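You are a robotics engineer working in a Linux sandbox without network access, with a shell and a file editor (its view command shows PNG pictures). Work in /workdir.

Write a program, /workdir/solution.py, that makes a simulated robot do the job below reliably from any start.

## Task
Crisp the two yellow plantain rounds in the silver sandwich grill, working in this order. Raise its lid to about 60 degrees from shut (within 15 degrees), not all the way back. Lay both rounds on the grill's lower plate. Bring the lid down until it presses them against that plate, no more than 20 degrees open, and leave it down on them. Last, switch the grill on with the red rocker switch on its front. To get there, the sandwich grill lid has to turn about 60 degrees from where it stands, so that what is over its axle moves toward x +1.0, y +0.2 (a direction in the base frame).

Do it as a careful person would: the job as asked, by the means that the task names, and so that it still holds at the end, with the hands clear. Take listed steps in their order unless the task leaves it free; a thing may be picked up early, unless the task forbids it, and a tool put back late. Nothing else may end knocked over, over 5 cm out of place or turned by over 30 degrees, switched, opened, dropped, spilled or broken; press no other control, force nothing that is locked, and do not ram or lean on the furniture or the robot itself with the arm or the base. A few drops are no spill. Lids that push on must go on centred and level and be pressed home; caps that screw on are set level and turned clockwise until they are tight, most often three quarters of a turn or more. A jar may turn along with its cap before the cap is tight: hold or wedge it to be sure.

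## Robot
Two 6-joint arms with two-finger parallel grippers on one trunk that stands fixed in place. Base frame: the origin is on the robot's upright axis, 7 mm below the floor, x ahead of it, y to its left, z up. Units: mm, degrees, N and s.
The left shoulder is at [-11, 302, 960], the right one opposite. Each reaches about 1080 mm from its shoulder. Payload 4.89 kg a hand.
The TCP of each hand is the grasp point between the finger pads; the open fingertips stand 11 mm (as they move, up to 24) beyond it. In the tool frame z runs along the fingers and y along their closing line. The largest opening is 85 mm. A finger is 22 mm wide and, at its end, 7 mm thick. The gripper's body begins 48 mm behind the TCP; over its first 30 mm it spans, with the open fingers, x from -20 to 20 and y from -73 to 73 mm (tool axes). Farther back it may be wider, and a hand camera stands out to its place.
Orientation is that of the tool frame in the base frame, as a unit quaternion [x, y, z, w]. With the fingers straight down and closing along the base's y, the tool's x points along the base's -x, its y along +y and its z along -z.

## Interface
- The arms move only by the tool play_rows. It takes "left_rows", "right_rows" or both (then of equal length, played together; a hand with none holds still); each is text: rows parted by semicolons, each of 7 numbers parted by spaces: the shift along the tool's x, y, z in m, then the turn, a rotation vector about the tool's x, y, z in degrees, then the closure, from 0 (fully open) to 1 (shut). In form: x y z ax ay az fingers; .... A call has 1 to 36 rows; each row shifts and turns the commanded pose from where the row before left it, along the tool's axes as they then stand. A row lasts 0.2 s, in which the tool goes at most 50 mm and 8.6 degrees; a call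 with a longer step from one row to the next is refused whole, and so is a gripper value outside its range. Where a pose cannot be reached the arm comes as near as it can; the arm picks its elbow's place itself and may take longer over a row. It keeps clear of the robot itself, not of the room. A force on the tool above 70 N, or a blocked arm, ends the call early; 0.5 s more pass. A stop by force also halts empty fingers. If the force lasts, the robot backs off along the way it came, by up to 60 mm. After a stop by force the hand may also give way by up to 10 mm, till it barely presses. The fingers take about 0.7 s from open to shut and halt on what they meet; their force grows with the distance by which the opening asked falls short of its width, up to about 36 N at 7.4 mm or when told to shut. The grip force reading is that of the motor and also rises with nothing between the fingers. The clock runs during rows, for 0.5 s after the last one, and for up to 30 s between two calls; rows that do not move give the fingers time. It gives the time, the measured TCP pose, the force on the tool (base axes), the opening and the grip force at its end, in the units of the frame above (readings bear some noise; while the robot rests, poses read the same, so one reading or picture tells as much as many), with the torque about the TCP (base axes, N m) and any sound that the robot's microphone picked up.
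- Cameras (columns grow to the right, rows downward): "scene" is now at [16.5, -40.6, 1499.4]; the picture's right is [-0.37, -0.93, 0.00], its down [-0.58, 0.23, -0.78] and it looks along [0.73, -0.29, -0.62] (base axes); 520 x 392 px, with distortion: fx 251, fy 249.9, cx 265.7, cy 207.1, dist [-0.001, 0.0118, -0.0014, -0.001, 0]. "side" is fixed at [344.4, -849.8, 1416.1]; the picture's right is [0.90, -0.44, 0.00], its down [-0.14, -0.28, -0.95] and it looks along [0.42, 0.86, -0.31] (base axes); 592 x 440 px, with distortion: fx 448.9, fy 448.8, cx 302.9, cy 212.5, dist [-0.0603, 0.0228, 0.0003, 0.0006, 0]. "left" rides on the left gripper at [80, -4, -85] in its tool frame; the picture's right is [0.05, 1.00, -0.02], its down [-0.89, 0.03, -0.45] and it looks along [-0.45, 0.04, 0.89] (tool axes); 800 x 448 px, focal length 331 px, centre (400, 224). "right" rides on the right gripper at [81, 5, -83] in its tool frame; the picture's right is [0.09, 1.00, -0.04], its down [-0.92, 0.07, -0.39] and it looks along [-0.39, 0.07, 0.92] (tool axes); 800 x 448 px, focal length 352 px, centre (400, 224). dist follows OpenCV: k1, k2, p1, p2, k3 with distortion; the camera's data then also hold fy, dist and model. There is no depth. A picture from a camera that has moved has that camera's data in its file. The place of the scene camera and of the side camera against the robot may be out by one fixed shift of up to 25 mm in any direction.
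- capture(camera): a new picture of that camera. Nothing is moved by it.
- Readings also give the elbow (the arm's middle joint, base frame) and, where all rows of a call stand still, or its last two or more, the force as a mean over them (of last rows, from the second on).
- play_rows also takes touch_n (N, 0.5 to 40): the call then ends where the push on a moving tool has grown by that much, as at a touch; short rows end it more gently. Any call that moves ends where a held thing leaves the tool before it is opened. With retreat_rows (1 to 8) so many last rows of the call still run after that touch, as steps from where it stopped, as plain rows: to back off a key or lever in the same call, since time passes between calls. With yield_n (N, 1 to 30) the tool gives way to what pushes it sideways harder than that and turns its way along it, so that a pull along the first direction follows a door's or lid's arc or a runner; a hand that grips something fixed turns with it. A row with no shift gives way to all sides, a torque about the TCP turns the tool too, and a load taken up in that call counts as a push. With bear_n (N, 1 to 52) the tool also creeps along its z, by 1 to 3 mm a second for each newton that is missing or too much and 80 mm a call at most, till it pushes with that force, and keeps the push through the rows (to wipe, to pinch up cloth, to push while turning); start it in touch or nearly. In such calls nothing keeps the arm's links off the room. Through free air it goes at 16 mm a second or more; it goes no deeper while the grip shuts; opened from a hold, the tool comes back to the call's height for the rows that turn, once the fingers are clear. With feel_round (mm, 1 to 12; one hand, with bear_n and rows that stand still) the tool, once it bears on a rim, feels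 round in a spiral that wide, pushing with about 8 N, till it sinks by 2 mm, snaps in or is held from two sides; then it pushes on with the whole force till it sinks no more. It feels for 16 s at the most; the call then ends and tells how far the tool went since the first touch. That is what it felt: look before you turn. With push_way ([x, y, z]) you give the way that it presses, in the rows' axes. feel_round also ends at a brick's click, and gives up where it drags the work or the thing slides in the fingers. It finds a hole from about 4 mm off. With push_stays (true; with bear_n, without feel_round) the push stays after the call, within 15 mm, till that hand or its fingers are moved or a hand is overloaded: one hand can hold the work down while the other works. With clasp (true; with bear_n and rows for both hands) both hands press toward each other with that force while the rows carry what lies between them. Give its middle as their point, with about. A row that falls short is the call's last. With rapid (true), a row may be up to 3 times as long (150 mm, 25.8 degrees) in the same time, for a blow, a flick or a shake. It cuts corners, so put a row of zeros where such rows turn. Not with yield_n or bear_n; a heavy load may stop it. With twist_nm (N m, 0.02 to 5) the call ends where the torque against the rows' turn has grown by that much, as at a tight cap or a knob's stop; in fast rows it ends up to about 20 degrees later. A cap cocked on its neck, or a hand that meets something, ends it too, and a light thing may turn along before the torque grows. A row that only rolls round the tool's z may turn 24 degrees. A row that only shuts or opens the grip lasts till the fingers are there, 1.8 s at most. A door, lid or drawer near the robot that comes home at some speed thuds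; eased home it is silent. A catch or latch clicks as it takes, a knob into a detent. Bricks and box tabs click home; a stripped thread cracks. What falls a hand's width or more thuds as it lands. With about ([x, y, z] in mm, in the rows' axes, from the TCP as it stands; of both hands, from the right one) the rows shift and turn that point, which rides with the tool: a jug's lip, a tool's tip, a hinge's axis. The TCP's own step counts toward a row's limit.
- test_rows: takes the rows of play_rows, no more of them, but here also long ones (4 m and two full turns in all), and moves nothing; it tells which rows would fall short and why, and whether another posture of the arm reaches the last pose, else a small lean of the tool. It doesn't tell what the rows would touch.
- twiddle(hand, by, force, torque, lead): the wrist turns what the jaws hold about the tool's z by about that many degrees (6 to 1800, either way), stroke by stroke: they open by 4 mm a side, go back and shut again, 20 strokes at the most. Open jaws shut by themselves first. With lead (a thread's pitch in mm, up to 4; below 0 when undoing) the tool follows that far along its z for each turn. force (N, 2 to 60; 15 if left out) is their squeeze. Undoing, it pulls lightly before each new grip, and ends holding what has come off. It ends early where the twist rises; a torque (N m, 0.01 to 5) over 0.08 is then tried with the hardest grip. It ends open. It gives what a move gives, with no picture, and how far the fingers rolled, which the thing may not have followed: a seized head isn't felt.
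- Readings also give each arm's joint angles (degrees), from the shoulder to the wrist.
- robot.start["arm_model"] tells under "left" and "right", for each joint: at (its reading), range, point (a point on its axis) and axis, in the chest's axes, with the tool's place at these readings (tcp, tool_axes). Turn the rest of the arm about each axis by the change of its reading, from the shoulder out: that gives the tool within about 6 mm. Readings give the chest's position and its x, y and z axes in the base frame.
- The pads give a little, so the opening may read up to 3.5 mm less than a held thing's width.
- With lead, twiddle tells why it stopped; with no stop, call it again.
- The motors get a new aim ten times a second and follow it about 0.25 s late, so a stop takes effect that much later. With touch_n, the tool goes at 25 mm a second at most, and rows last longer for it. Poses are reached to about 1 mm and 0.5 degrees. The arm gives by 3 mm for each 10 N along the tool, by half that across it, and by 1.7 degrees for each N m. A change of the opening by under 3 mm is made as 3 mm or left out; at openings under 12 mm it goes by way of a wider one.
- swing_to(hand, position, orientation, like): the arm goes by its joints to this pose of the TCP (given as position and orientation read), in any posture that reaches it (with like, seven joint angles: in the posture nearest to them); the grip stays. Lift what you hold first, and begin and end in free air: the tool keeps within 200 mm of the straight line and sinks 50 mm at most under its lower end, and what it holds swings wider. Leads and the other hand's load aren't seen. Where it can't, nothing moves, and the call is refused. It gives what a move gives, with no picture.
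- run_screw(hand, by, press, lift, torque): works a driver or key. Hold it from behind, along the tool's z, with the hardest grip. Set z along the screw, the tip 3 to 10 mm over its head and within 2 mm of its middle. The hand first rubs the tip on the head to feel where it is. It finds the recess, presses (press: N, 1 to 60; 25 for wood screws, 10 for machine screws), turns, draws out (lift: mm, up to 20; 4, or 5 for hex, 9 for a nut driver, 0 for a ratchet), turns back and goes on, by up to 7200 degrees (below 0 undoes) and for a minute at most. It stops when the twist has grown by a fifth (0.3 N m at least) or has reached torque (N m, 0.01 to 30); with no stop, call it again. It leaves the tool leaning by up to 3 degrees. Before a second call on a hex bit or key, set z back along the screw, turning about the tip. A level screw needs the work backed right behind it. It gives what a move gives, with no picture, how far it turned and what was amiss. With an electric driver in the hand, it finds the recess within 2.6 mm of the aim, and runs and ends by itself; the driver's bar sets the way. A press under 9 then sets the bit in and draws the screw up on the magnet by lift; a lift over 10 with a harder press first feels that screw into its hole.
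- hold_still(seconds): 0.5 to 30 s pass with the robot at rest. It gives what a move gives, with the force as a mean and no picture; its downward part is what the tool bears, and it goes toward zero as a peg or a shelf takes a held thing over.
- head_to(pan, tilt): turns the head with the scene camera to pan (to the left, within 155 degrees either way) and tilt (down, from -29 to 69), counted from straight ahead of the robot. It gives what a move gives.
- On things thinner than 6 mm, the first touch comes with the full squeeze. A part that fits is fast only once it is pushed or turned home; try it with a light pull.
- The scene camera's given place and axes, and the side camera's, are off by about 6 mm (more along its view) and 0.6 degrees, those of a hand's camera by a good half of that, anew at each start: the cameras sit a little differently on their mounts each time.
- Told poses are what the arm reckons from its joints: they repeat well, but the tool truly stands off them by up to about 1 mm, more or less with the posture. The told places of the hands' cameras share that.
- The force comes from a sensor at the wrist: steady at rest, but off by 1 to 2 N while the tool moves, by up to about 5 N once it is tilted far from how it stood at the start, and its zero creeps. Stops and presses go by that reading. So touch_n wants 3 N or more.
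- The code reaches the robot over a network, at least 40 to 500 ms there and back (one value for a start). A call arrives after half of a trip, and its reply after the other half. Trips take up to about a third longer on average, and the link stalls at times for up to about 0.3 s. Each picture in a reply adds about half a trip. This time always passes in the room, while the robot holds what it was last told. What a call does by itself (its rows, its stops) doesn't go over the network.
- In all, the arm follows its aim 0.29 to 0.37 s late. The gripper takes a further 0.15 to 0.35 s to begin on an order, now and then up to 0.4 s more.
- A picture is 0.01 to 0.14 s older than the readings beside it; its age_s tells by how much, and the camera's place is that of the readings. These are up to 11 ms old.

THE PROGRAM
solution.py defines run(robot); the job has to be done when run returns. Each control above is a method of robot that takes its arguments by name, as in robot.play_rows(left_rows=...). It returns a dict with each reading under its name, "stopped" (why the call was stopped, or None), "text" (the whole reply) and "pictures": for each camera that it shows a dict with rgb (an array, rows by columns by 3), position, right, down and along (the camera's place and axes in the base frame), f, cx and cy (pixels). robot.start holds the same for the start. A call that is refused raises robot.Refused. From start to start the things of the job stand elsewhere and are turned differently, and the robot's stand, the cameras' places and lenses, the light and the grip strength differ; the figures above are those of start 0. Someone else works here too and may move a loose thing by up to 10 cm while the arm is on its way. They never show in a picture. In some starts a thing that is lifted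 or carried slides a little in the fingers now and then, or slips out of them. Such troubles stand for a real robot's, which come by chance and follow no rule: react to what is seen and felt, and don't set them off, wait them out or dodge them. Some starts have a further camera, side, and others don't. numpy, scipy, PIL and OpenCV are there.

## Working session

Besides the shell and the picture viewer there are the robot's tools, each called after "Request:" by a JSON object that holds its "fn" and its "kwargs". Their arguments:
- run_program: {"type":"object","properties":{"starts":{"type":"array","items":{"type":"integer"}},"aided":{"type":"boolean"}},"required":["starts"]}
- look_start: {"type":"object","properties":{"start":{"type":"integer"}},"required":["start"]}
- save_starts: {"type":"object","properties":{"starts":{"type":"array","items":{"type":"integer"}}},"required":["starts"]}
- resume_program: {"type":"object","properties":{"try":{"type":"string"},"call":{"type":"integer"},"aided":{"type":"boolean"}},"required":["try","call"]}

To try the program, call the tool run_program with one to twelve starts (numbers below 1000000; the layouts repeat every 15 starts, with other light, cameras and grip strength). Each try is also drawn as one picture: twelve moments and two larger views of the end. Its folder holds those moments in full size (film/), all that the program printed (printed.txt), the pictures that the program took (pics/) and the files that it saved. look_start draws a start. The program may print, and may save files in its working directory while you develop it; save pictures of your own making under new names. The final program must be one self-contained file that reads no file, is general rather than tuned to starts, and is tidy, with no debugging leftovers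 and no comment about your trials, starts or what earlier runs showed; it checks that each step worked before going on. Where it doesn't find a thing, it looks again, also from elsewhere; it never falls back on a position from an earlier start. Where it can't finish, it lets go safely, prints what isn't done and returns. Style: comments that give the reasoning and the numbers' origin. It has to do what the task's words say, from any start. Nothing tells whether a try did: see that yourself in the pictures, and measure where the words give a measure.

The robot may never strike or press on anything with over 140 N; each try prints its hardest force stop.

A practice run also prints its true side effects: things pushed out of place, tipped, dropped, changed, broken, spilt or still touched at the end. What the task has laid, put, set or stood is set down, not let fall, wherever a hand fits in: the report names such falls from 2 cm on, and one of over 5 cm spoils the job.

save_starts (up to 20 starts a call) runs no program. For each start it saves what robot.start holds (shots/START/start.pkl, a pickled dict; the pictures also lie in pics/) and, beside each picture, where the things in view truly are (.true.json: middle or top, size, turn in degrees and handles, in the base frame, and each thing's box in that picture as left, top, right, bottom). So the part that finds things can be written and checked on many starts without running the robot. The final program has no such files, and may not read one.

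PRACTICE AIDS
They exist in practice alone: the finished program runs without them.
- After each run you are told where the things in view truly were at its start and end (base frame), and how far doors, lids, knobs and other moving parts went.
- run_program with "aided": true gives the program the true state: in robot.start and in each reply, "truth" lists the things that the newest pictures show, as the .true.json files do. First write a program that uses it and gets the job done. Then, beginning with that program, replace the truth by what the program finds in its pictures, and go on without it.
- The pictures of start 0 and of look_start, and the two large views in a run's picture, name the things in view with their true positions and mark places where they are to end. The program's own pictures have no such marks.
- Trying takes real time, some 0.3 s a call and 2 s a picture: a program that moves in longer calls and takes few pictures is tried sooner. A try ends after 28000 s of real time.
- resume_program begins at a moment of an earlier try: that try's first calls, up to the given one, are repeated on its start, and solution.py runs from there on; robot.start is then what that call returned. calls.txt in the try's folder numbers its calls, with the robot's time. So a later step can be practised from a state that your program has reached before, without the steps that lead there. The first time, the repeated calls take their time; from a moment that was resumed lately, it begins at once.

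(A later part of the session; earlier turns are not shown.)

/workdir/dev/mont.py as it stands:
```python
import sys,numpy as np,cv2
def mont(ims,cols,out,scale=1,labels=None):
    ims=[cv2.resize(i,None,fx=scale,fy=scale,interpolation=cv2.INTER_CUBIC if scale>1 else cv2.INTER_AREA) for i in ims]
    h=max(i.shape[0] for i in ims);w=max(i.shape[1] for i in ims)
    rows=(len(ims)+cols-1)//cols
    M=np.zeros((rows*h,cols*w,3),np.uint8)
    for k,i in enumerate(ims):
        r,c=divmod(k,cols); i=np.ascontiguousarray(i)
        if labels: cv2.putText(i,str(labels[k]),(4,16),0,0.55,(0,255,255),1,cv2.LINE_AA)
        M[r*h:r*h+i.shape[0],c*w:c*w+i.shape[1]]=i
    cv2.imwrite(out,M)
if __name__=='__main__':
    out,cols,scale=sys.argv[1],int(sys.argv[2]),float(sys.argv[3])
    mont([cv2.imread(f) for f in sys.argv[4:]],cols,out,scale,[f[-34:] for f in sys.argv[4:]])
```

Request:
{"fn": "run_program", "kwargs": {"starts": [301,309,111,127], "aided": true}}

```text
start 301: the program ran to its end; ended at 1110 s after 675 calls; force stops 0; side effects: none; picture: runs/018_start301/film.png
truly, at the start (base frame, mm): sandwich grill lid middle [873.0, -200.0, 995.0], turned to -0.0 degrees (shut 0.0, open 100.0); fried plantain round middle [524.0, -381.0, 916.0], turned -39.0 degrees; fried plantain round middle [637.0, -306.0, 916.0], turned 127.0 degrees; sandwich grill switch middle [782.0, -293.0, 933.0], turned to -7.0 degrees (shut -7.0, open 7.0)
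truly, at the end (base frame, mm): sandwich grill lid middle [873.0, -200.0, 995.0], turned to -0.0 degrees (shut 0.0, open 100.0); fried plantain round middle [605.0, -423.0, 916.0], turned 86.0 degrees; sandwich grill plate top [880.0, -199.0, 963.0], turned -85.0 degrees; fried plantain round middle [593.0, -284.0, 916.0], turned -2.0 degrees; sandwich grill switch middle [782.0, -293.0, 933.0], turned to -7.0 degrees (shut -7.0, open 7.0); coffee maker switch middle [853.0, -447.0, 955.0], turned to -7.0 degrees (shut -7.0, open 7.0); coffee maker middle [909.0, -524.0, 1026.0], turned -7.0 degrees; sandwich grill middle [871.0, -200.0, 946.0], turned -85.0 degrees; front right burner grate middle [552.0, 181.0, 917.0], turned -90.0 degrees; coffee maker lid middle [909.0, -521.0, 1155.0], turned to -0.0 degrees (shut 0.0, open 100.0); front right burner cap middle [552.0, 181.0, 915.0], turned -90.0 degrees; back right burner knob middle [401.0, 218.0, 829.0], turned to 0.0 degrees (shut 0.0, open 190.0); front right burner knob middle [402.0, 131.0, 829.0], turned to 0.0 degrees (shut 0.0, open 190.0); coffee maker cord middle [1044.0, -404.0, 963.0]
truly, parts that move: sandwich grill lid turns from 0 (shut) to 100 (open) degrees: -0 at the start, -0 to -0 on the way, -0 at the end; sandwich grill switch turns from -7 (shut) to 7 (open) degrees: -7 at the start, -7 to -7 on the way, -7 at the end; back right burner knob turns from 0 (shut) to 190 (open) degrees: 0 at the start, 0 to 0 on the way, 0 at the end; front right burner knob turns from 0 (shut) to 190 (open) degrees: 0 at the start, 0 to 0 on the way, 0 at the end; coffee maker switch turns from -7 (shut) to 7 (open) degrees: -7 at the start, -7 to -7 on the way, -7 at the end; coffee maker lid turns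 from 0 (shut) to 100 (open) degrees: -0 at the start, -0 to -0 on the way, -0 at the end
ok ok ok ok ok ok ok ok ok ok ok ok ok ok ok ok ok ok ok ok ok ok ok ok

start 309: the program ran to its end; ended at 975 s after 673 calls; force stops 0; side effects: none; picture: runs/018_start309/film.png
truly, at the start (base frame, mm): sandwich grill lid middle [835.0, -139.0, 999.0], turned to -0.0 degrees (shut 0.0, open 100.0); fried plantain round middle [507.0, -275.0, 920.0], turned 115.0 degrees; fried plantain round middle [576.0, -265.0, 920.0], turned -81.0 degrees; sandwich grill switch middle [741.0, -229.0, 938.0], turned to -7.0 degrees (shut -7.0, open 7.0)
truly, at the end (base frame, mm): sandwich grill lid middle [835.0, -139.0, 999.0], turned to -0.0 degrees (shut 0.0, open 100.0); fried plantain round middle [560.0, -355.0, 920.0], turned 99.0 degrees; sandwich grill plate top [842.0, -139.0, 967.0], turned -87.0 degrees; fried plantain round middle [553.0, -215.0, 920.0], turned 101.0 degrees; sandwich grill switch middle [741.0, -229.0, 938.0], turned to -7.0 degrees (shut -7.0, open 7.0); coffee maker switch middle [806.0, -386.0, 960.0], turned to -7.0 degrees (shut -7.0, open 7.0); coffee maker middle [860.0, -464.0, 1030.0], turned -9.0 degrees; front right burner grate middle [530.0, 252.0, 921.0], turned -93.0 degrees; front right burner cap middle [530.0, 252.0, 919.0], turned -93.0 degrees; sandwich grill middle [834.0, -139.0, 950.0], turned -87.0 degrees; coffee maker lid middle [860.0, -462.0, 1159.0], turned to -0.0 degrees (shut 0.0, open 100.0); front right burner knob middle [376.0, 208.0, 833.0], turned to 0.0 degrees (shut 0.0, open 190.0); back right burner knob middle [378.0, 295.0, 833.0], turned to 0.0 degrees (shut 0.0,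 open 190.0); coffee maker cord middle [999.0, -350.0, 968.0]
truly, parts that move: sandwich grill lid turns from 0 (shut) to 100 (open) degrees: -0 at the start, -0 to -0 on the way, -0 at the end; sandwich grill switch turns from -7 (shut) to 7 (open) degrees: -7 at the start, -7 to -7 on the way, -7 at the end; front right burner knob turns from 0 (shut) to 190 (open) degrees: 0 at the start, 0 to 0 on the way, 0 at the end; back right burner knob turns from 0 (shut) to 190 (open) degrees: 0 at the start, 0 to 0 on the way, 0 at the end; coffee maker switch turns from -7 (shut) to 7 (open) degrees: -7 at the start, -7 to -7 on the way, -7 at the end; coffee maker lid turns from 0 (shut) to 100 (open) degrees: -0 at the start, -0 to -0 on the way, -0 at the end
ok ok ok ok ok ok ok ok ok ok ok ok ok ok ok ok ok ok ok ok ok ok ok ok

start 111: the program ran to its end; ended at 984 s after 687 calls; force stops 0; side effects: none; picture: runs/018_start111/film.png
truly, at the start (base frame, mm): sandwich grill lid middle [882.0, -72.0, 1001.0], turned to -0.0 degrees (shut 0.0, open 100.0); fried plantain round middle [618.0, -372.0, 923.0], turned -1.0 degrees; fried plantain round middle [556.0, -230.0, 923.0], turned 93.0 degrees; sandwich grill switch middle [798.0, -171.0, 940.0], turned to -7.0 degrees (shut -7.0, open 7.0)
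truly, at the end (base frame, mm): sandwich grill lid middle [882.0, -72.0, 1001.0], turned to -0.0 degrees (shut 0.0, open 100.0); fried plantain round middle [631.0, -315.0, 923.0], turned 27.0 degrees; sandwich grill plate top [889.0, -71.0, 970.0], turned -81.0 degrees; fried plantain round middle [609.0, -177.0, 923.0], turned -44.0 degrees; sandwich grill switch middle [798.0, -171.0, 940.0], turned to -7.0 degrees (shut -7.0, open 7.0); coffee maker switch middle [879.0, -320.0, 962.0], turned to -7.0 degrees (shut -7.0, open 7.0); coffee maker middle [941.0, -392.0, 1033.0], turned -3.0 degrees; front right burner grate middle [543.0, 280.0, 923.0], turned -85.0 degrees; sandwich grill middle [881.0, -72.0, 952.0], turned -81.0 degrees; coffee maker lid middle [941.0, -390.0, 1162.0], turned to -0.0 degrees (shut 0.0, open 100.0); front right burner cap middle [543.0, 280.0, 922.0], turned -85.0 degrees; front right burner knob middle [389.0, 226.0, 836.0], turned to 0.0 degrees (shut 0.0, open 190.0); back right burner knob middle [382.0, 312.0, 836.0], turned to 0.0 degrees (shut 0.0, open 190.0); coffee maker cord middle [1067.0, -264.0, 970.0]
truly, parts that move: sandwich grill lid turns from 0 (shut) to 100 (open) degrees: -0 at the start, -0 to -0 on the way, -0 at the end; sandwich grill switch turns from -7 (shut) to 7 (open) degrees: -7 at the start, -7 to -7 on the way, -7 at the end; front right burner knob turns from 0 (shut) to 190 (open) degrees: 0 at the start, 0 to 0 on the way, 0 at the end; back right burner knob turns from 0 (shut) to 190 (open) degrees: 0 at the start, 0 to 0 on the way, 0 at the end; coffee maker switch turns from -7 (shut) to 7 (open) degrees: -7 at the start, -7 to -7 on the way, -7 at the end; coffee maker lid turns from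 0 (shut) to 100 (open) degrees: -0 at the start, -0 to -0 on the way, -0 at the end; microwave door turns from 0 (shut) to 100 (open) degrees: 0 at the start, 0 to 0 on the way, 0 at the end
ok NOPICK ok ok ok ok ok ok ok ok ok ok ok ok ok ok ok ok ok ok ok ok ok ok

start 127: the program ran to its end; ended at 926 s after 623 calls; force stops 0; side effects: none; picture: runs/018_start127/film.png
truly, at the start (base frame, mm): sandwich grill lid middle [860.0, -157.0, 1006.0], turned to -0.0 degrees (shut 0.0, open 100.0); fried plantain round middle [489.0, -271.0, 928.0], turned 170.0 degrees; fried plantain round middle [595.0, -1.0, 928.0], turned -28.0 degrees; sandwich grill switch middle [766.0, -247.0, 945.0], turned to -7.0 degrees (shut -7.0, open 7.0)
truly, at the end (base frame, mm): sandwich grill lid middle [860.0, -157.0, 1006.0], turned to -0.0 degrees (shut 0.0, open 100.0); fried plantain round middle [585.0, -373.0, 928.0], turned -103.0 degrees; sandwich grill plate top [867.0, -156.0, 975.0], turned -87.0 degrees; fried plantain round middle [578.0, -233.0, 928.0], turned 95.0 degrees; sandwich grill switch middle [766.0, -247.0, 945.0], turned to -7.0 degrees (shut -7.0, open 7.0); coffee maker switch middle [832.0, -403.0, 967.0], turned to -7.0 degrees (shut -7.0, open 7.0); coffee maker middle [886.0, -482.0, 1038.0], turned -9.0 degrees; front right burner grate middle [559.0, 228.0, 928.0], turned -91.0 degrees; front right burner cap middle [559.0, 228.0, 927.0], turned -91.0 degrees; sandwich grill middle [859.0, -157.0, 957.0], turned -87.0 degrees; coffee maker lid middle [886.0, -479.0, 1167.0], turned to -0.0 degrees (shut 0.0, open 100.0); front right burner knob middle [401.0, 190.0, 841.0], turned to 0.0 degrees (shut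 0.0, open 190.0); back right burner knob middle [402.0, 277.0, 841.0], turned to 0.0 degrees (shut 0.0, open 190.0); coffee maker cord middle [1024.0, -367.0, 975.0]
truly, parts that move: sandwich grill lid turns from 0 (shut) to 100 (open) degrees: -0 at the start, -0 to -0 on the way, -0 at the end; sandwich grill switch turns from -7 (shut) to 7 (open) degrees: -7 at the start, -7 to -7 on the way, -7 at the end; front right burner knob turns from 0 (shut) to 190 (open) degrees: 0 at the start, 0 to 0 on the way, 0 at the end; back right burner knob turns from 0 (shut) to 190 (open) degrees: 0 at the start, 0 to 0 on the way, 0 at the end; coffee maker switch turns from -7 (shut) to 7 (open) degrees: -7 at the start, -7 to -7 on the way, -7 at the end; coffee maker lid turns from 0 (shut) to 100 (open) degrees: -0 at the start, -0 to -0 on the way, -0 at the end
NOPICK ok ok ok ok ok ok ok ok ok ok ok ok ok ok ok ok ok ok ok ok ok ok ok
```

```bash
cd /workdir && wc -l dev/main.py && cat dev/main.py
```

```text
809 dev/main.py
"""Crisp two plantain rounds in the sandwich grill.

The lid falls shut under its own weight, so the left hand raises it and holds it at
60 degrees while the right hand lays the rounds on the lower plate. The left hand then
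lets the lid down on them, and the right hand presses the rocker.

Everything is found with the hand cameras: the grill by its three red marks (both ends
of the strip on the lid, and the rocker), the rounds by their colour and outline.
Units are mm, degrees and N.
"""
import itertools
from collections import namedtuple

import cv2
import numpy as np
from numpy.linalg import norm
from scipy.ndimage import binary_fill_holes, distance_transform_edt, map_coordinates
from scipy.optimize import least_squares
from scipy.spatial.transform import Rotation


class Unfinished(Exception):
    """A step could not be done; the message says why."""


# ---------------------------------------------------------------- geometry

# A pose of the TCP; an opening of None leaves the fingers as they are.
Pose = namedtuple("Pose", "tcp axes opening", defaults=[None])
UP = np.array([0.0, 0.0, 1.0])
COMPASS = np.array([(np.cos(a), np.sin(a)) for a in np.radians(np.arange(0, 360, 15))])


def turn(axis, degrees):
    return Rotation.from_euler(axis, degrees, degrees=True).as_matrix()


def tool(heading, tilt, roll=0):
    """Tool axes with the fingers swung by tilt from straight down toward heading."""
    return turn("z", heading) @ turn("y", -tilt) @ np.diag([-1, 1, -1]) @ turn("z", roll)


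def shifted(pose, shift):
    return pose._replace(tcp=np.add(pose.tcp, shift))


def grid(xs, ys, zs):
    return np.array(list(itertools.product(xs, ys, zs)), float)


# ---------------------------------------------------------------- the things' shapes

# The grill, as measured in close pictures. Its frame has the origin in the middle of
# the hinge, x toward its back, y to the left and z up; the lid's parts are given shut.
STRIP = grid((-212.8, -210.6), (-69.5, 69.5), (5.5, 18.5))
STRIP_ENDS_APART = 112      # middles of the two ends that the lid's tab leaves in view
ROCKER = grid((-2, 2), (-8, 8), (-9.7, 9.7)) @ turn("y", 7).T + (-214.7, -84.6, -45)
LAMP = np.array([-205, 82, -49.5])
LID_TAB = np.array([-243, 15, 9])   # on its lower front edge, toward the left hand
GRILL_FRONT = -237          # the front edge of the fixed tab below it
PLATE_Z, LEDGE_Z, COUNTER_Z = -15, -22, -75

# A round is a bevelled barrel: (radius, height over its middle) from foot to top.
PROFILE = ((14.3, -13.5), (17.3, -11.2), (17.3, 8.2), (14.4, 12))
BARREL = np.array([(r * c, r * s, z) for c, s in COMPASS for r, z in PROFILE])
ROUND_RADIUS, ROUND_HALF = 17.3, 13

WIDE = 85       # the fingers' largest opening

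# Edges of an open finger that its hand's camera sees, in tool axes with y counted from
# the pad: first point, last point, the way to the lighter side, points to sample.
FINGER_EDGES = (((11, 1.55, -24), (11, 1.55, 2), (0, 1, 0), 16),
                ((11, 6.7, -24), (11, 6.7, -6), (0, -1, 0), 12),
                ((11, 2.8, -26.4), (11, 6.2, -26.4), (0, 0, 1), 5),
                ((-5, 0, 11), (5, 0, 11), (0, 0, 1), 6),
                ((-10.75, 0, -20), (-10.75, 0, 2), (-1, 0, 0), 8),
                ((10, 0.5, 9.1), (10, 1.3, 9.1), (0, 0, 1), 2),
                ((0, 0, -26.4), (9, 0, -26.4), (0, 0, 1), 6))


def fingertip(opening):
    """How far the tips stand beyond the TCP: they swing on links 57 mm long."""
    return 24.3 - 57.15 * (1 - np.sqrt(1 - (opening / 114.3 - 0.097) ** 2))


class Grill:
    """Where the grill stands, and how far its lid was open when it was seen."""

    def __init__(self, hinge, yaw, lid=0.0):
        self.hinge, self.yaw, self.lid, self.axes = hinge, yaw, lid, turn("z", yaw)

    def world(self, local):
        return self.hinge + np.asarray(local, float) @ self.axes.T

    def on_lid(self, local, angle):
        return self.world(local @ turn("y", angle).T)

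    def local(self, point):
        return (point - self.hinge) @ self.axes


# ---------------------------------------------------------------- seeing

class View:
    """A hand camera's picture. mount corrects its told place (3) and axes (3)."""

    def __init__(self, picture, mount):
        told = np.array([picture[key] for key in ("right", "down", "along")], float)
        self.origin = np.array(picture["position"]) + mount[:3] @ told
        self.axes = Rotation.from_rotvec(mount[3:], degrees=True).as_matrix() @ told
        self.focal, self.centre = picture["f"], np.array([picture["cx"], picture["cy"]])
        self.rgb = picture["rgb"]

    def project(self, points):
        local = (points - self.origin) @ self.axes.T
        return local[..., :2] / np.maximum(local[..., 2:], 1) * self.focal + self.centre

    def at_height(self, pixel, z):
        ray = np.append((pixel - self.centre) / self.focal, 1) @ self.axes
        return self.origin + ray * (z - self.origin[2]) / min(ray[2], -1e-3)

    def pixel_size(self, point):
        return (point - self.origin) @ self.axes[2] / self.focal

    def channels(self):
        """Red, green and blue, smoothed and raised so that grain doesn't sway ratios."""
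        return cv2.split(cv2.GaussianBlur(self.rgb.astype(np.float32), (0, 0), 0.7) + 8)


def sample(image, pixels):
    return map_coordinates(image, [pixels[..., 1], pixels[..., 0]], order=1, mode="nearest")


def fit_mount(picture, pose, grey):
    """How a hand camera truly sits, from where it shows the open fingers.

    Its told place is some millimetres off, too much for a rocker 20 mm high. grey is a
    mean of pictures, in which the fingers stay sharp and the background evens out.
    """
    points, along, lighter = [], [], []
    for mirror in np.array([(1, 1, 1), (1, -1, 1)]):
        for first, last, light, count in FINGER_EDGES:
            line = np.linspace(first, last, count) + (0, pose.opening / 2, 0)
            points += list(line * mirror)
            along += [np.sign(np.subtract(last, first)) * mirror] * count
            lighter += [light * mirror] * count
    points, along, lighter = (np.array(v) @ pose.axes.T for v in (points, along, lighter))
    points += pose.tcp
    told = View(picture, np.zeros(6))
    pixels = told.project(points)
    across = (told.project(points + along) - pixels)[:, ::-1] * (-1, 1)
    across *= np.sum(across * (told.project(points + lighter) - pixels), 1, keepdims=True)
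    across /= norm(across, axis=1, keepdims=True)

    # First the shift that puts most edges on a step from dark to light...
    grey = cv2.GaussianBlur(grey.astype(np.float32), (0, 0), 0.8)
    shifts = grid(np.arange(-10, 10.1, 0.8), np.arange(-12, 12.1, 0.8), np.arange(-18, 18.1, 1.2))
    pixels = told.project(points - (shifts @ told.axes)[:, None])
    light, dark = (np.log(sample(grey, pixels + side * across) + 8) for side in (2, -2))
    mount = np.r_[shifts[np.tanh((light - dark) / 0.4).mean(1).argmax()], 0, 0, 0]

    # ...then each edge to about 0.4 px, with the turn held near its usual 0.25 degrees.
    def misfit(trial):
        off = np.sum((View(picture, trial).project(points) - seen) * across, 1)
        return np.r_[off[rise.max(0) > 5] / 0.4, trial[3:] / 0.25]

    for reach in (4, 2.5):
        steps = np.arange(-reach, reach + 0.01, 0.1)[:, None, None]
        pixels = View(picture, mount).project(points) + steps * across
        rise = sample(grey, pixels + across) - sample(grey, pixels - across)
        weight = np.clip(rise - 0.6 * rise.max(0), 1e-9, None)[..., None]
        seen = (weight * pixels).sum(0) / weight.sum(0)
        mount = least_squares(misfit, mount, loss="soft_l1").x
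    return mount


def patches(mask, least):
    """Each patch of a mask that is wholly in view, as (a window round it, its pixels)."""
    count, labels, stats, _ = cv2.connectedComponentsWithStats(mask.astype(np.uint8))
    for k in range(1, count):
        x, y, width, height, area = stats[k]
        if area >= least and 0 < x < mask.shape[1] - width and 0 < y < mask.shape[0] - height:
            pad = 3 + int(0.35 * np.sqrt(area))
            window = np.s_[max(y - pad, 0):y + height + pad, max(x - pad, 0):x + width + pad]
            yield window, labels[window] == k


def outline(strength, patch, window, level):
    """The convex outline, to a quarter pixel, where a patch's colour fades to level."""
    fine = cv2.resize(strength, None, fx=4, fy=4) > level * np.median(strength[patch])
    fine = cv2.morphologyEx(fine.astype(np.uint8), cv2.MORPH_OPEN, np.ones((7, 7), np.uint8))
    labels = cv2.connectedComponents(fine)[1]
    votes = np.bincount(labels[2::4, 2::4][patch], minlength=2)[1:]
    if not votes.any():
        return None
    hull = cv2.convexHull(cv2.findNonZero((labels == 1 + votes.argmax()).astype(np.uint8)))
    return np.float32((hull[:, 0] - 1.5) / 4 + (window[1].start, window[0].start))


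def middle(hull):
    moments = cv2.moments(hull)
    return np.array([moments["m10"], moments["m01"]]) / moments["m00"]


def extent(pixels):
    """How far a figure reaches in each way; convex outlines are compared by this."""
    return (pixels @ COMPASS.T).max(0)


def log_ratio(one, other):
    """Two channels' ratio against the picture's usual one, which holds the colour cast."""
    ratio = np.log(one / other)
    return ratio - np.median(ratio)


def red_marks(view):
    """Outlines of red plastic. Its redness is 0.5 or more; the wood is orange as well."""
    red, green, blue = view.channels()
    redness = log_ratio(red, green)
    mask = (redness > 0.3) & (log_ratio(green, blue) < 0.7 * redness)
    strength = red - np.median(red / green) * green
    hulls = (outline(strength[window], patch, window, 0.5) for window, patch in patches(mask, 8))
    return [hull for hull in hulls if hull is not None]


def fit_grill(view, strip, rocker, guess):
    """The grill that best gives these outlines, and the mean misfit in mm."""
    seen = np.r_[extent(strip), extent(rocker)]

    def misfit(values):
        grill = Grill(values[:3], *values[3:])
        return np.r_[extent(view.project(grill.on_lid(STRIP, grill.lid))),
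                     extent(view.project(grill.world(ROCKER)))] - seen

    fit = least_squares(misfit, [*guess.hinge, guess.yaw, guess.lid], loss="soft_l1")
    if fit.x[4] < 1.5:      # the lid is shut: one unknown less sharpens the others
        fit = least_squares(misfit, fit.x[:4], loss="soft_l1")
    grill = Grill(fit.x[:3], *fit.x[3:])
    return grill, np.abs(fit.fun * view.pixel_size(grill.world(LID_TAB))).mean()


def find_grill(view):
    """The grill, or None. Other red switches don't pass for its rocker: they don't have
    the strip's two ends beside them."""
    marks = red_marks(view)
    middles = np.array([middle(mark) for mark in marks])
    best, least = None, 1.0     # the true marks fit to 0.2 mm from near, 0.6 from afar
    for i, j in itertools.permutations(range(len(marks)), 2):
        # The strip is level and of known length, so two ends give its range and yaw.
        left, right = (view.at_height(middles[k], view.origin[2] - 1) for k in (i, j))
        span = left - right
        yaw = np.degrees(np.arctan2(-span[0], span[1]))
        way = ((left + right) / 2 - view.origin) * STRIP_ENDS_APART / max(norm(span), 1e-6)
        # Each end shows about 350 mm2, less where the tab or a flat angle hides some.
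        areas = [cv2.contourArea(marks[k]) * view.pixel_size(view.origin + way) ** 2 for k in (i, j)]
        if abs(yaw) > 45 or not 100 < norm(way) < 1000 or min(areas) < 50 or max(areas) > 900:
            continue
        for lid in (0, 8, 16):
            hinge = view.origin + way - Grill(0, yaw).on_lid(STRIP.mean(0), lid)
            guess = Grill(hinge, yaw, lid)
            miss = norm(middles - view.project(guess.world(ROCKER.mean(0))), axis=1)
            if miss.min() < 0.2 * norm(middles[i] - middles[j]):
                strip = np.r_[marks[i], marks[j]]
                grill, misfit = fit_grill(view, strip, marks[miss.argmin()], guess)
                if misfit < least:
                    best, least = grill, misfit
    return best


def lid_angle(view, grill):
    """The angle at which the strip's left end falls on red in this view, or None.

    It goes by the strip's lower edge, since the lid's steel mirrors the upper one.
    """
    red, green, _ = view.channels()
    angles = np.arange(-2, 100, 0.25)

    def redness(heights):
        band = grid([STRIP[0, 0]], range(52, 69, 2), heights)
        pixels = view.project(np.array([grill.on_lid(band, angle) for angle in angles]))
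        in_view = np.all((pixels > 0) & (pixels < red.shape[::-1]), axis=(1, 2))
        return np.where(in_view, sample(np.log(red / green), pixels).mean(1), np.nan)

    # Unlike an edge of the red-brown wood, the strip has no red well above it either.
    step = redness(range(6, 13)) - np.maximum(redness(range(-1, 6)), redness(range(36, 43)) - 0.1)
    step = np.nan_to_num(step)
    return angles[step.argmax()] if step.max() > 0.15 else None


def lamp_is_lit(view, grill):
    """The lamp is 9 mm wide; lit, it is 2.5 times as bright as the steel round it."""
    steel = grid([0], range(-16, 17), range(-8, 9)) + LAMP
    shade = sample(view.channels()[0], view.project(grill.world(steel)))
    return np.median(shade[norm(steel - LAMP, axis=1) < 4]) > 1.5 * np.median(shade)


def parts(patch):
    """Masks for what may be one round: the whole patch and, as two rounds can touch in
    the picture, the shares of the two widest discs that fit into it side by side."""
    depth = distance_transform_edt(binary_fill_holes(patch))
    rows, columns = np.indices(patch.shape)
    radii, gaps = [], []
    for _ in range(2):
        row, column = np.unravel_index(depth.argmax(), depth.shape)
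        radii.append(depth.max())
        gaps.append(np.hypot(rows - row, columns - column) - radii[-1])
        depth[gaps[-1] < 0.3 * radii[-1]] = 0
    yield np.ones_like(patch)
    for radius, gap, other_gap in zip(radii, gaps, gaps[::-1]):
        if radius > 0.55 * radii[0]:
            yield (gap < other_gap) & (gap < 0.6 * radius + 2)


def yellow_marks(view):
    """Outlines of yellow patches.

    A round's log ratio of red to blue is 0.5 or more above the counter's. Shade and
    sheen move both, so several levels are tried and a round may come up more than once.
    """
    red, green, blue = view.channels()
    warmth, redness = np.log(red / blue), log_ratio(red, green)
    hue = (redness > 0.1) & (redness < 0.5) & (red > 40)    # rounds: 0.25, wood: 0.8
    for level in np.median(warmth) + np.array([0.3, 0.45, 0.6, 0.8, 1.0]):
        mask = (hue & (warmth > level)).astype(np.uint8)
        mask = cv2.morphologyEx(mask, cv2.MORPH_OPEN, np.ones((5, 5), np.uint8))
        for window, patch in patches(mask, 80):
            ground = np.percentile(warmth[window][~patch], 50)
            if np.median(warmth[window][patch]) < ground + 0.3:
                continue
< truncated lines 332-486 >
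...m 20 cm before the grill, whence its marks fix it to about 1 mm."""
        self.right.reach(Pose(self.grill.world((-300, 0, 90)), tool(self.grill.yaw, 35), WIDE))
        return self.right.look()

    def close_in(self):
        """Measure the grill from its front. Gives that view, or None if it isn't there."""
        for _ in range(3):
            view = self.front_view()
            seen = find_grill(view)
            if seen is None:
                break
            off = norm(seen.world(LID_TAB) - self.grill.world(LID_TAB))
            self.grill = seen
            if off < 15:
                return view
        return None

    def locate_grill(self):
        """Measure the grill anew, as it stands loose. Gives the view of its front."""
        view = self.close_in() if self.grill else None
        for lookout in LOOKOUTS[1:] + LOOKOUTS[:1]:
            if view is None:
                self.right.move(lookout)
                self.grill = find_grill(self.right.look())
                view = self.close_in() if self.grill else None
        if view is None:
            raise Unfinished("the grill was not found")
        return view

    # -- the lid

    def fork(self, angle, depth=16):
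        """The left hand's pose with its lower finger depth mm under the lid's tab.

        The lid only rests on that finger, so no misfit of the arc can drag the grill.
        The hand comes from 35 degrees to the left, out of the right hand's way, and
        stays flat enough to pass under the wall cabinet. As the lid gets steep, the
        upper finger closes in loosely so that it can't tip back.
        """
        pitch = np.interp(angle, (35, 60), (35, 27))
        opening = np.interp(angle, (36, 57), (WIDE, 28))
        level = np.array([[0, 0, 1], [1, 0, 0], [0, 1, 0]])    # ahead, one finger on top
        axes = self.grill.axes @ turn("y", pitch) @ turn("z", -35) @ level
        under = turn("y", angle) @ LID_TAB + turn("y", max(pitch, angle)) @ (depth, 0, 0)
        corner = (9.5, -opening / 2, fingertip(opening) - 1.5)
        return Pose(self.grill.world(under) - axes @ corner, axes, opening)

    def swing_fork(self, angle, degrees_a_row):
        now = min(range(-2, 70), key=lambda a: norm(self.fork(a).tcp - self.left.tcp))
        angles = np.linspace(now, angle, int(abs(angle - now) / degrees_a_row) + 2)[1:]
        return self.left.move(*map(self.fork, angles))

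    def lid_is_at(self, angle, within):
        seen = lid_angle(self.left.look(), self.grill)
        return seen is not None and abs(seen - angle) <= within

    def raise_lid(self):
        self.left.reach(LEFT_REST)
        self.left.look()
        for _ in range(3):
            self.locate_grill()
            self.right.reach(LOOKOUTS[0])
            below = self.grill.lid - 1.5        # 6 mm under the tab, in a slot of 31 mm
            ready = self.fork(below, depth=-30)
            behind = shifted(ready, -50 * ready.axes[:, 2])     # has the strip well in view
            self.left.reach(shifted(behind, 60 * UP), behind)
            if self.lid_is_at(self.grill.lid, 2):
                self.lid_held = self.left.move(ready, self.fork(below), step=4, touch_n=6)
            if self.lid_held:
                self.swing_fork(LID_OPEN, 2)
                if self.lid_is_at(LID_OPEN, 10):
                    return
            self.leave_lid()
        raise Unfinished("the lid did not come up")

    def leave_lid(self):
        """Ease the lid down until it lies on what is under it, and take the hand away."""
        if self.lid_held:
            for angle, degrees_a_row in ((14, 2), (-1.5, 0.7)):
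                if not any(self.swing_fork(angle, degrees_a_row) for _ in range(3)):
                    raise Unfinished("the lid could not be let down")
            self.lid_held = False
        self.left.nudge(self.grill.axes @ turn("y", 35) @ (-46, 0, 0), step=10)
        self.left.reach(Pose(self.left.tcp + (-100, 150, 120), self.left.axes), LEFT_REST)

    def lower_lid(self):
        self.leave_lid()
        self.locate_grill()
        # Shut, the plates are 15 mm apart, so rounds 26 mm high hold it at 5.5 degrees.
        if not 2.5 < self.grill.lid < 12:
            raise Unfinished(f"the lid stands at {self.grill.lid:.0f} degrees, not on the rounds")

    # -- the rounds

    def holding(self, centre, heading=None, opening=None):
        """The right hand's pose that has a round with its middle at centre in its tips."""
        axes = tool(self.grill.yaw + SLANT if heading is None else heading, LEAN)
        return Pose(centre + 2 * UP - 15 * axes[:, 2], axes, opening)

    def in_tips(self):
        return self.right.tcp - 2 * UP + 15 * self.right.axes[:, 2]

    def on_grill(self, piece):
        return self.grill.local(piece.centre)[2] > LEDGE_Z

    def back_out(self):
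        """Up over any round, but not into the left hand, and out in front of the grill."""
        x, y, z = self.grill.local(self.right.tcp)
        z = max(z, min(z + 45, 60))
        self.right.reach(*(Pose(self.grill.world(point), self.right.axes)
                           for point in ((x, y, z), (min(x, -300), min(y, -60), z))))

    def look_at_plate(self):
        self.right.reach(self.holding(self.grill.world((-230, -60, 70)), opening=WIDE))
        return [r for r in find_rounds(self.right.look(), self.grill) if self.on_grill(r)]

    def headings_tried(self, piece):
        return [heading for place, heading in self.reaches if norm(place - piece.centre) < 12]

    def search_counter(self):
        """The rounds on the counter. The least tried comes first, else the foremost, as
        the hand hangs out to the front."""
        for lookout in LOOKOUTS:
            self.right.move(lookout)
            seen = find_rounds(self.right.look(), self.grill)
            loose = [piece for piece in seen if not self.on_grill(piece)]
            if loose or len(seen) == 2:
                return sorted(loose, key=lambda r: (len(self.headings_tried(r)), r.centre[0]))
        return []

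    def choose_heading(self, piece, others):
        """The heading nearest to the arm's own that leaves room for both open fingers
        and has not failed at this place before."""
        if self.on_grill(piece):
            natural, spread = self.grill.yaw + SLANT, 20
        else:
            # The forearm comes from beside the right shoulder.
            natural = np.degrees(np.arctan2(piece.centre[1] + 420, piece.centre[0] - 60))
            spread = 60

        def cost(heading):
            tips = piece.centre + np.outer((-36, 36), turn("z", heading)[:, 1])
            room = [norm(tip - other.centre) - ROUND_RADIUS for tip in tips for other in others]
            if not self.on_grill(piece):
                room += list(GRILL_FRONT - self.grill.local(tips)[:, 0])
            tight = max(0, 20 - min(room, default=20))      # a finger takes up 12 mm
            tried = sum(abs(heading - old) < 17 for old in self.headings_tried(piece))
            return abs(heading - natural) + 5 * tight + 100 * tried

        return min(natural + np.arange(-spread, spread + 1, 5), key=cost)

    def pick(self, piece, others):
        """Take a round up, looking at it again on the way down. True if it is held."""
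        heading = self.choose_heading(piece, others)
        self.reaches.append((piece.centre, heading))
        x, y, _ = self.grill.local(piece.centre)
        if self.on_grill(piece):
            stations = [45 * UP]
        else:
            # The fingers pass 10 mm in front of the grill's tab on their way down.
            back = self.grill.axes[:, 0] * min(0, GRILL_FRONT - 25 - x)
            stations = [back + 110 * UP, back + 45 * UP]
        sizes = [piece.size]
        for station in stations:
            if not self.right.move(self.holding(piece.centre + station, heading, 65)):
                return False
            seen = [r for r in find_rounds(self.right.look(), self.grill)
                    if norm(r.centre - piece.centre) < 12]
            if not seen:
                return False
            piece = seen[0]
            sizes.append(piece.size)
        around = self.holding(piece.centre, heading)
        self.right.move(around, step=4, touch_n=4)
        if norm(self.right.tcp - around.tcp) > 4:
            return False
        if not self.grip(2 * ROUND_RADIUS * np.median(sizes)):
            return False
        # Only as high as it takes to pass over the other round.
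        self.right.reach(shifted(around, -40 * around.axes[:, 2]), step=10)
        return self.see_held() is not None

    def grip(self, width):
        """Feel for a round of about this width and hold it lightly. True if it is met.

        Asked for 1 mm less than its width, the jaws drive in with 20 N, and soft food
        dents from 7 N. Within that millimetre they press with 0.5 to 2.5 N, plenty for
        25 g. So they close a little further each time, and open in between because
        they can't make a step of under 3 mm.
        """
        # A round is 1.5 mm wider over its corners, and its size is seen to 0.5 mm.
        opening, touches = width + 2, 0
        while opening > width - 3:
            self.right.fingers(opening)
            if self.right.squeeze > 0.3:    # empty jaws read no more
                # A first faint touch fades as the round gives, so it must be firm to
                # count; each further one leaves less of the millimetre to go on in.
                if self.right.squeeze > 1.35 - 0.25 * touches:
                    self.round_held = True
                    return True
                touches += 1
            self.right.fingers(width + 8)
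            opening -= 0.15 if touches else 0.3
        return False

    def see_held(self):
        """Where the round sits in the fingers, or None if it is gone."""
        held = find_held_round(self.right.look(), self.in_tips(), self.right.axes[:, 1])
        self.round_held = held is not None
        return held

    def carry(self, x, y):
        """Bring the round low along the counter and in over the plate's rim, so that it
        can't fall far. Gives the round as it is then held, or None if it was lost."""
        over = PLATE_Z + ROUND_HALF + 16
        for _ in range(4):
            now = self.grill.local(self.in_tips())
            way = [(x, y, max(now[2], over)), (x, y, over)]
            if now[2] < over - 3:
                way = [(-300, y - 50, now[2]), (-265, y - 50, over)] + way
            arrived = self.right.move(*(self.holding(self.grill.world(p)) for p in way), step=25)
            held = self.see_held()
            if arrived or not held:
                return held
        raise Unfinished("a round could not be brought over the plate")

    def set_down(self, centre):
        """Lower the round, whose middle is at centre, on what is under it, and let go."""
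        local = self.grill.local(centre)
        rest = self.right.tcp - (local[2] - ground_under(local) - ROUND_HALF) * UP
        # The force reading wanders in motion, so a touch well above the ground is doubted.
        for _ in range(3):
            self.right.move(Pose(rest - 1.5 * UP, self.right.axes), step=1.2, touch_n=3)
            if self.right.tcp[2] < rest[2] + 3:
                break
        self.right.fingers(55)
        self.round_held = False

    def well_laid(self, rounds):
        """Those of the rounds on the grill that lie where the lid will bear on them."""
        good = []
        for piece in sorted(rounds, key=lambda r: abs(self.grill.local(r.centre)[0] - PLACES_X)):
            x, y, _ = self.grill.local(piece.centre)
            # 4 mm more from the hinge is only 0.4 mm more room under the lowered lid.
            abreast = all(abs(self.grill.local(r.centre)[0] - x) < 4 for r in good)
            if abs(x - PLACES_X) < 15 and 24 < abs(y) < 60 and abreast:
                good.append(piece)
        return good

    def lay_rounds(self):
        inside = []
        for _ in range(10):
            good = self.well_laid(inside)
            if len(good) == 2:
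                break
            astray = [r for r in inside if all(r is not g for g in good)]
            piece, *others = (astray or self.search_counter()) or [None]
            x, y = PLACES_X, PLACES_Y[0]
            if good:
                x, taken, _ = self.grill.local(good[0].centre)
                y = max(PLACES_Y, key=lambda place: abs(place - taken))
            if piece and self.pick(piece, others + good):
                held = self.carry(x, y)
                if held:
                    self.set_down(held.centre)
            self.back_out()
            inside = self.look_at_plate()
        self.back_out()
        self.right.reach(LOOKOUTS[0])
        if len(self.well_laid(inside)) < 2:
            raise Unfinished("the rounds did not both get to their places on the plate")

    # -- the switch

    def press_rocker(self):
        """Push the rocker's lower half, 1 mm at a time, until it clicks."""
        axes = tool(self.grill.yaw, 50, -90)    # flat enough for the rim, camera to the side

        def at(x):
            # The upper fingertip's edge pushes; it goes down as the rocker's face tips.
            spot = self.grill.world((x, -85, -52.5 - 0.6 * max(x + 217, -3)))
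            return Pose(spot - axes @ (0, -7, fingertip(0)), axes, 0)

        clear = shifted(at(-280), 80 * UP)
        self.right.reach(clear, at(-228))
        self.right.reach(at(-219), step=4)
        idle = self.right.force
        for x in range(-219, -207):
            self.right.nudge(at(x + 1).tcp - at(x).tcp)
            if "heard: click" in self.right.text or norm(self.right.force - idle) > 25:
                break
        self.right.reach(at(-235), clear)

    def switch_on(self):
        for _ in range(3):
            self.press_rocker()
            if lamp_is_lit(self.locate_grill(), self.grill):
                return
        raise Unfinished("the pilot lamp stays dark")

    def clear_away(self):
        """Put down whatever is still held and take both hands away."""
        if self.round_held:
            self.set_down(self.in_tips())
        if self.grill:
            self.back_out()
        self.right.reach(LOOKOUTS[0])
        if self.lid_held:
            self.leave_lid()


def run(robot):
    job = Job(robot)
    steps = [("raise the lid", job.raise_lid), ("lay the rounds on the plate", job.lay_rounds),
             ("bring the lid down on them", job.lower_lid), ("switch on", job.switch_on)]
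    try:
        while steps:
            steps[0][1]()
            steps.pop(0)
        print(f"Done: the lid lies on both rounds at {job.grill.lid:.0f} degrees, the lamp is lit.")
    except (Unfinished, robot.Refused) as reason:
        print(f"Stopped: {reason}. Not done: {', '.join(name for name, _ in steps)}.")
    try:
        job.clear_away()
    except (Unfinished, robot.Refused) as reason:
        print(f"The hands are not clear: {reason}.")
```

```bash
cd /workdir && ls dev runs | head -100; cat dev/tail_dev.py; cat dev/brief.py; cat dev/calls.py
```

```text
dev:
aided.py
brief.py
cal.py
calls.py
cam.py
col.py
data.py
drop.py
exp2.py
g1.py
g2.py
k2.py
kin.py
l1.py
lib0.py
main.py
main_v1.py
main_v2.py
mont.py
o1.py
per.py
r1.py
r2.py
showlog.py
stress.py
t1.py
t2.py
t3.py
t4.py
t5.py
t7.py
t8.py
t9.py
tail_dev.py
trace.py
v1.py
v2.py

runs:
002_start2
003_start3
004_start3
005_start0
005_start1
005_start11
005_start14
005_start6
005_start9
006_start0
006_start1
006_start11
006_start14
006_start2
006_start4
006_start5
006_start9
007_start10
007_start7
007_start8
008_start0
008_start1
008_start11
008_start12
008_start13
008_start5
008_start9
009_start13
009_start14
009_start2
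009_start3
009_start4
009_start6
009_start9
010_start13
011_start13
012_start13
013_start2
014_start13
014_start14
014_start2
014_start6
014_start9
015_start106
015_start111
015_start122
015_start133
016_start140
016_start141
016_start142
016_start143
016_start144
017_start300
017_start301
017_start302
017_start303
017_start304
017_start305
017_start306
017_start307


# ---- dev logging
import pickle as _pk, time as _tm, sys as _sys
_run = run
class _Spy:
    def __init__(s, robot):
        s.r = robot; s.start = robot.start; s.Refused = robot.Refused; s.log = [('start', {}, robot.start)]; s.f = open('full.txt', 'w')
    def who(s):
        f = _sys._getframe(2); o = []
        while f and len(o) < 5:
            if f.f_code.co_name not in ('move', 'reach', 'look', 'run', '<genexpr>', 'w'): o.append(f.f_code.co_name)
            f = f.f_back
        return '<'.join(o[:2])
    def play_rows(s, **k):
        r = s.r.play_rows(**k); s.log.append(('play_rows', k, r)); h = 'left' if 'left_rows' in k else 'right'
        extra = [l for l in r['text'].split('\n') if not l.startswith(('left_', 'right_', 'right joints allow', 'left joints allow', 'chest', 'head', 'clock'))]
        print(len(s.log) - 1, s.who(), h, 't', r['clock'], r[h + '_position'], 'f', r[h + '_force'], 'ask %.1f' % (85 * (1 - float(k[h + '_rows'].split()[-1]))), r[h + '_finger_gap'], r[h + '_grip_force'], ('!! ' + ' | '.join(extra)) if extra else '', file=s.f, flush=True)
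        return r
    def capture(s, **k):
        r = s.r.capture(**k); s.log.append(('capture', dict(k, who=s.who()), r)); print(len(s.log) - 1, s.who(), 'capture', k['camera'], file=s.f, flush=True); return r
def _show(v):
    if isinstance(v, Grill): return 'G%s %.2f lid %.2f' % (np.round(v.hinge, 1), v.yaw, v.lid)
    if isinstance(v, Round): return 'R%s ' % np.round(v.centre, 1) + ' '.join(str(x if x is None else np.round(x, 3)) for x in v[1:])
    if isinstance(v, list): return '[' + ', '.join(map(_show, v)) + ']'
    return str(np.round(v, 2) if isinstance(v, np.ndarray) else v)
def run(robot):
    spy = _Spy(robot); G = globals(); old = {}
    for n in ('find_grill', 'find_rounds', 'find_held_round', 'lid_angle', 'lamp_is_lit', 'fit_mount'):
        def w(*a, _f=G[n], _n=n):
            t = _tm.process_time(); v = _f(*a); print('      =', _n, _show(v), '(%.1fs)' % (_tm.process_time() - t), file=spy.f, flush=True); return v
        old[n] = G[n]; G[n] = w
    try: _run(spy)
    finally:
        G.update(old); _pk.dump(spy.log, open('calls.pkl', 'wb'))
import sys,re,glob
for d in sys.argv[1:]:
    L=open(d+'/full.txt').read().split('\n');o=[];sw=[];g=[]
    for l in L:
        m=re.match(r'(\d+) (\S+) (\w+) t (\S+) (\[.*?\]) f (\[.*?\]) ask (\S+) (\S+) (\S+) ?(.*)',l)
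        if m:
            n,who,h,t,p,f,ask,gap,gf,ex=m.groups()
            if who.startswith('fingers<grip'):
                if float(ask)<39: g.append((ask,gf))
            elif g: o.append(f'grip {len(g)}x {g[-1][0]} '+','.join(x[1] for x in g[-3:])+'>'+gf);g=[]
            if who.startswith('carry'): o.append('c'+gf)
            if who.startswith('nudge<press'): sw.append(eval(f)[0])
            if ex and not(who.startswith('set_down') and 'as much as' in ex and 'heard' not in ex) and ex!='!! heard: click': o.append(f'[{n} {who.split("<")[0]} {re.sub(r"stopped in |; the commanded.*|.(right|left) hand.","",ex[3:])[:70]}]')
        elif 'None' in l and 'find_rounds' not in l or 'False' in l: o.append(l.strip()[:30])
    print(d.split('/')[-1],'; '.join(o)[:int(__import__("os").environ.get("W",900))],'| switch',len(sw),round(max(sw)-min(sw),1) if sw else None)
import pickle,glob,os,numpy as np,cv2,main as M
from scipy.spatial.transform import Rotation
from mont import mont
np.set_printoptions(suppress=True,precision=2,linewidth=200)
def shots(run):
    """views of a run, with the grill as the program saw it"""
    L=pickle.load(open(run+'/calls.pkl','rb'));S=L[0][2];cf=run+'/mount2.pkl'
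    if os.path.exists(cf): mt=pickle.load(open(cf,'rb'))
    else:
        mt={}
        for h in('left','right'):
            P=[S['pictures'][h]]+[r['pictures'][h] for m,k,r in L if m=='capture' and k['camera']==h][:2]
            mt[h]=M.fit_mount(P[0],M.Pose(np.array(S[h+'_position']),Rotation.from_quat(S[h+'_orientation']).as_matrix(),S[h+'_finger_gap']),np.mean([p['rgb'].mean(2) for p in P],0))
        pickle.dump(mt,open(cf,'wb'))
    out={};last=S;g=None
    for i,(m,k,r) in enumerate(L):
        if m=='play_rows': last=r
        if m!='capture': continue
        h=k['camera'];v=M.View(r['pictures'][h],mt[h])
        if k['who'].startswith('front_view') and g is None: g=M.find_grill(v)
        out[i]=dict(i=i,who=k['who'],hand=h,view=v,grill=g,tcp=np.array(last[h+'_position']),axes=Rotation.from_quat(last[h+'_orientation']).as_matrix(),gap=last[h+'_finger_gap'],
                    rounds=[t for t in r.get('truth') or [] if 'round' in t['name']],truth=r.get('truth'))
    return out
def draw(d):
    im=np.ascontiguousarray(d['view'].rgb[:,:,::-1])
    for h in M.yellow_marks(d['view']): cv2.polylines(im,[np.round(h).astype(np.int32)],True,(0,255,0),1)
    return im
if __name__=='__main__':
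    import sys
    S=shots(sys.argv[1]);I=[int(a) for a in sys.argv[4:]]
    mont([draw(S[i]) for i in I],int(sys.argv[2]),'/workdir/pics/m.png',float(sys.argv[3]),[f"{i} {S[i]['who']}" for i in I])
```

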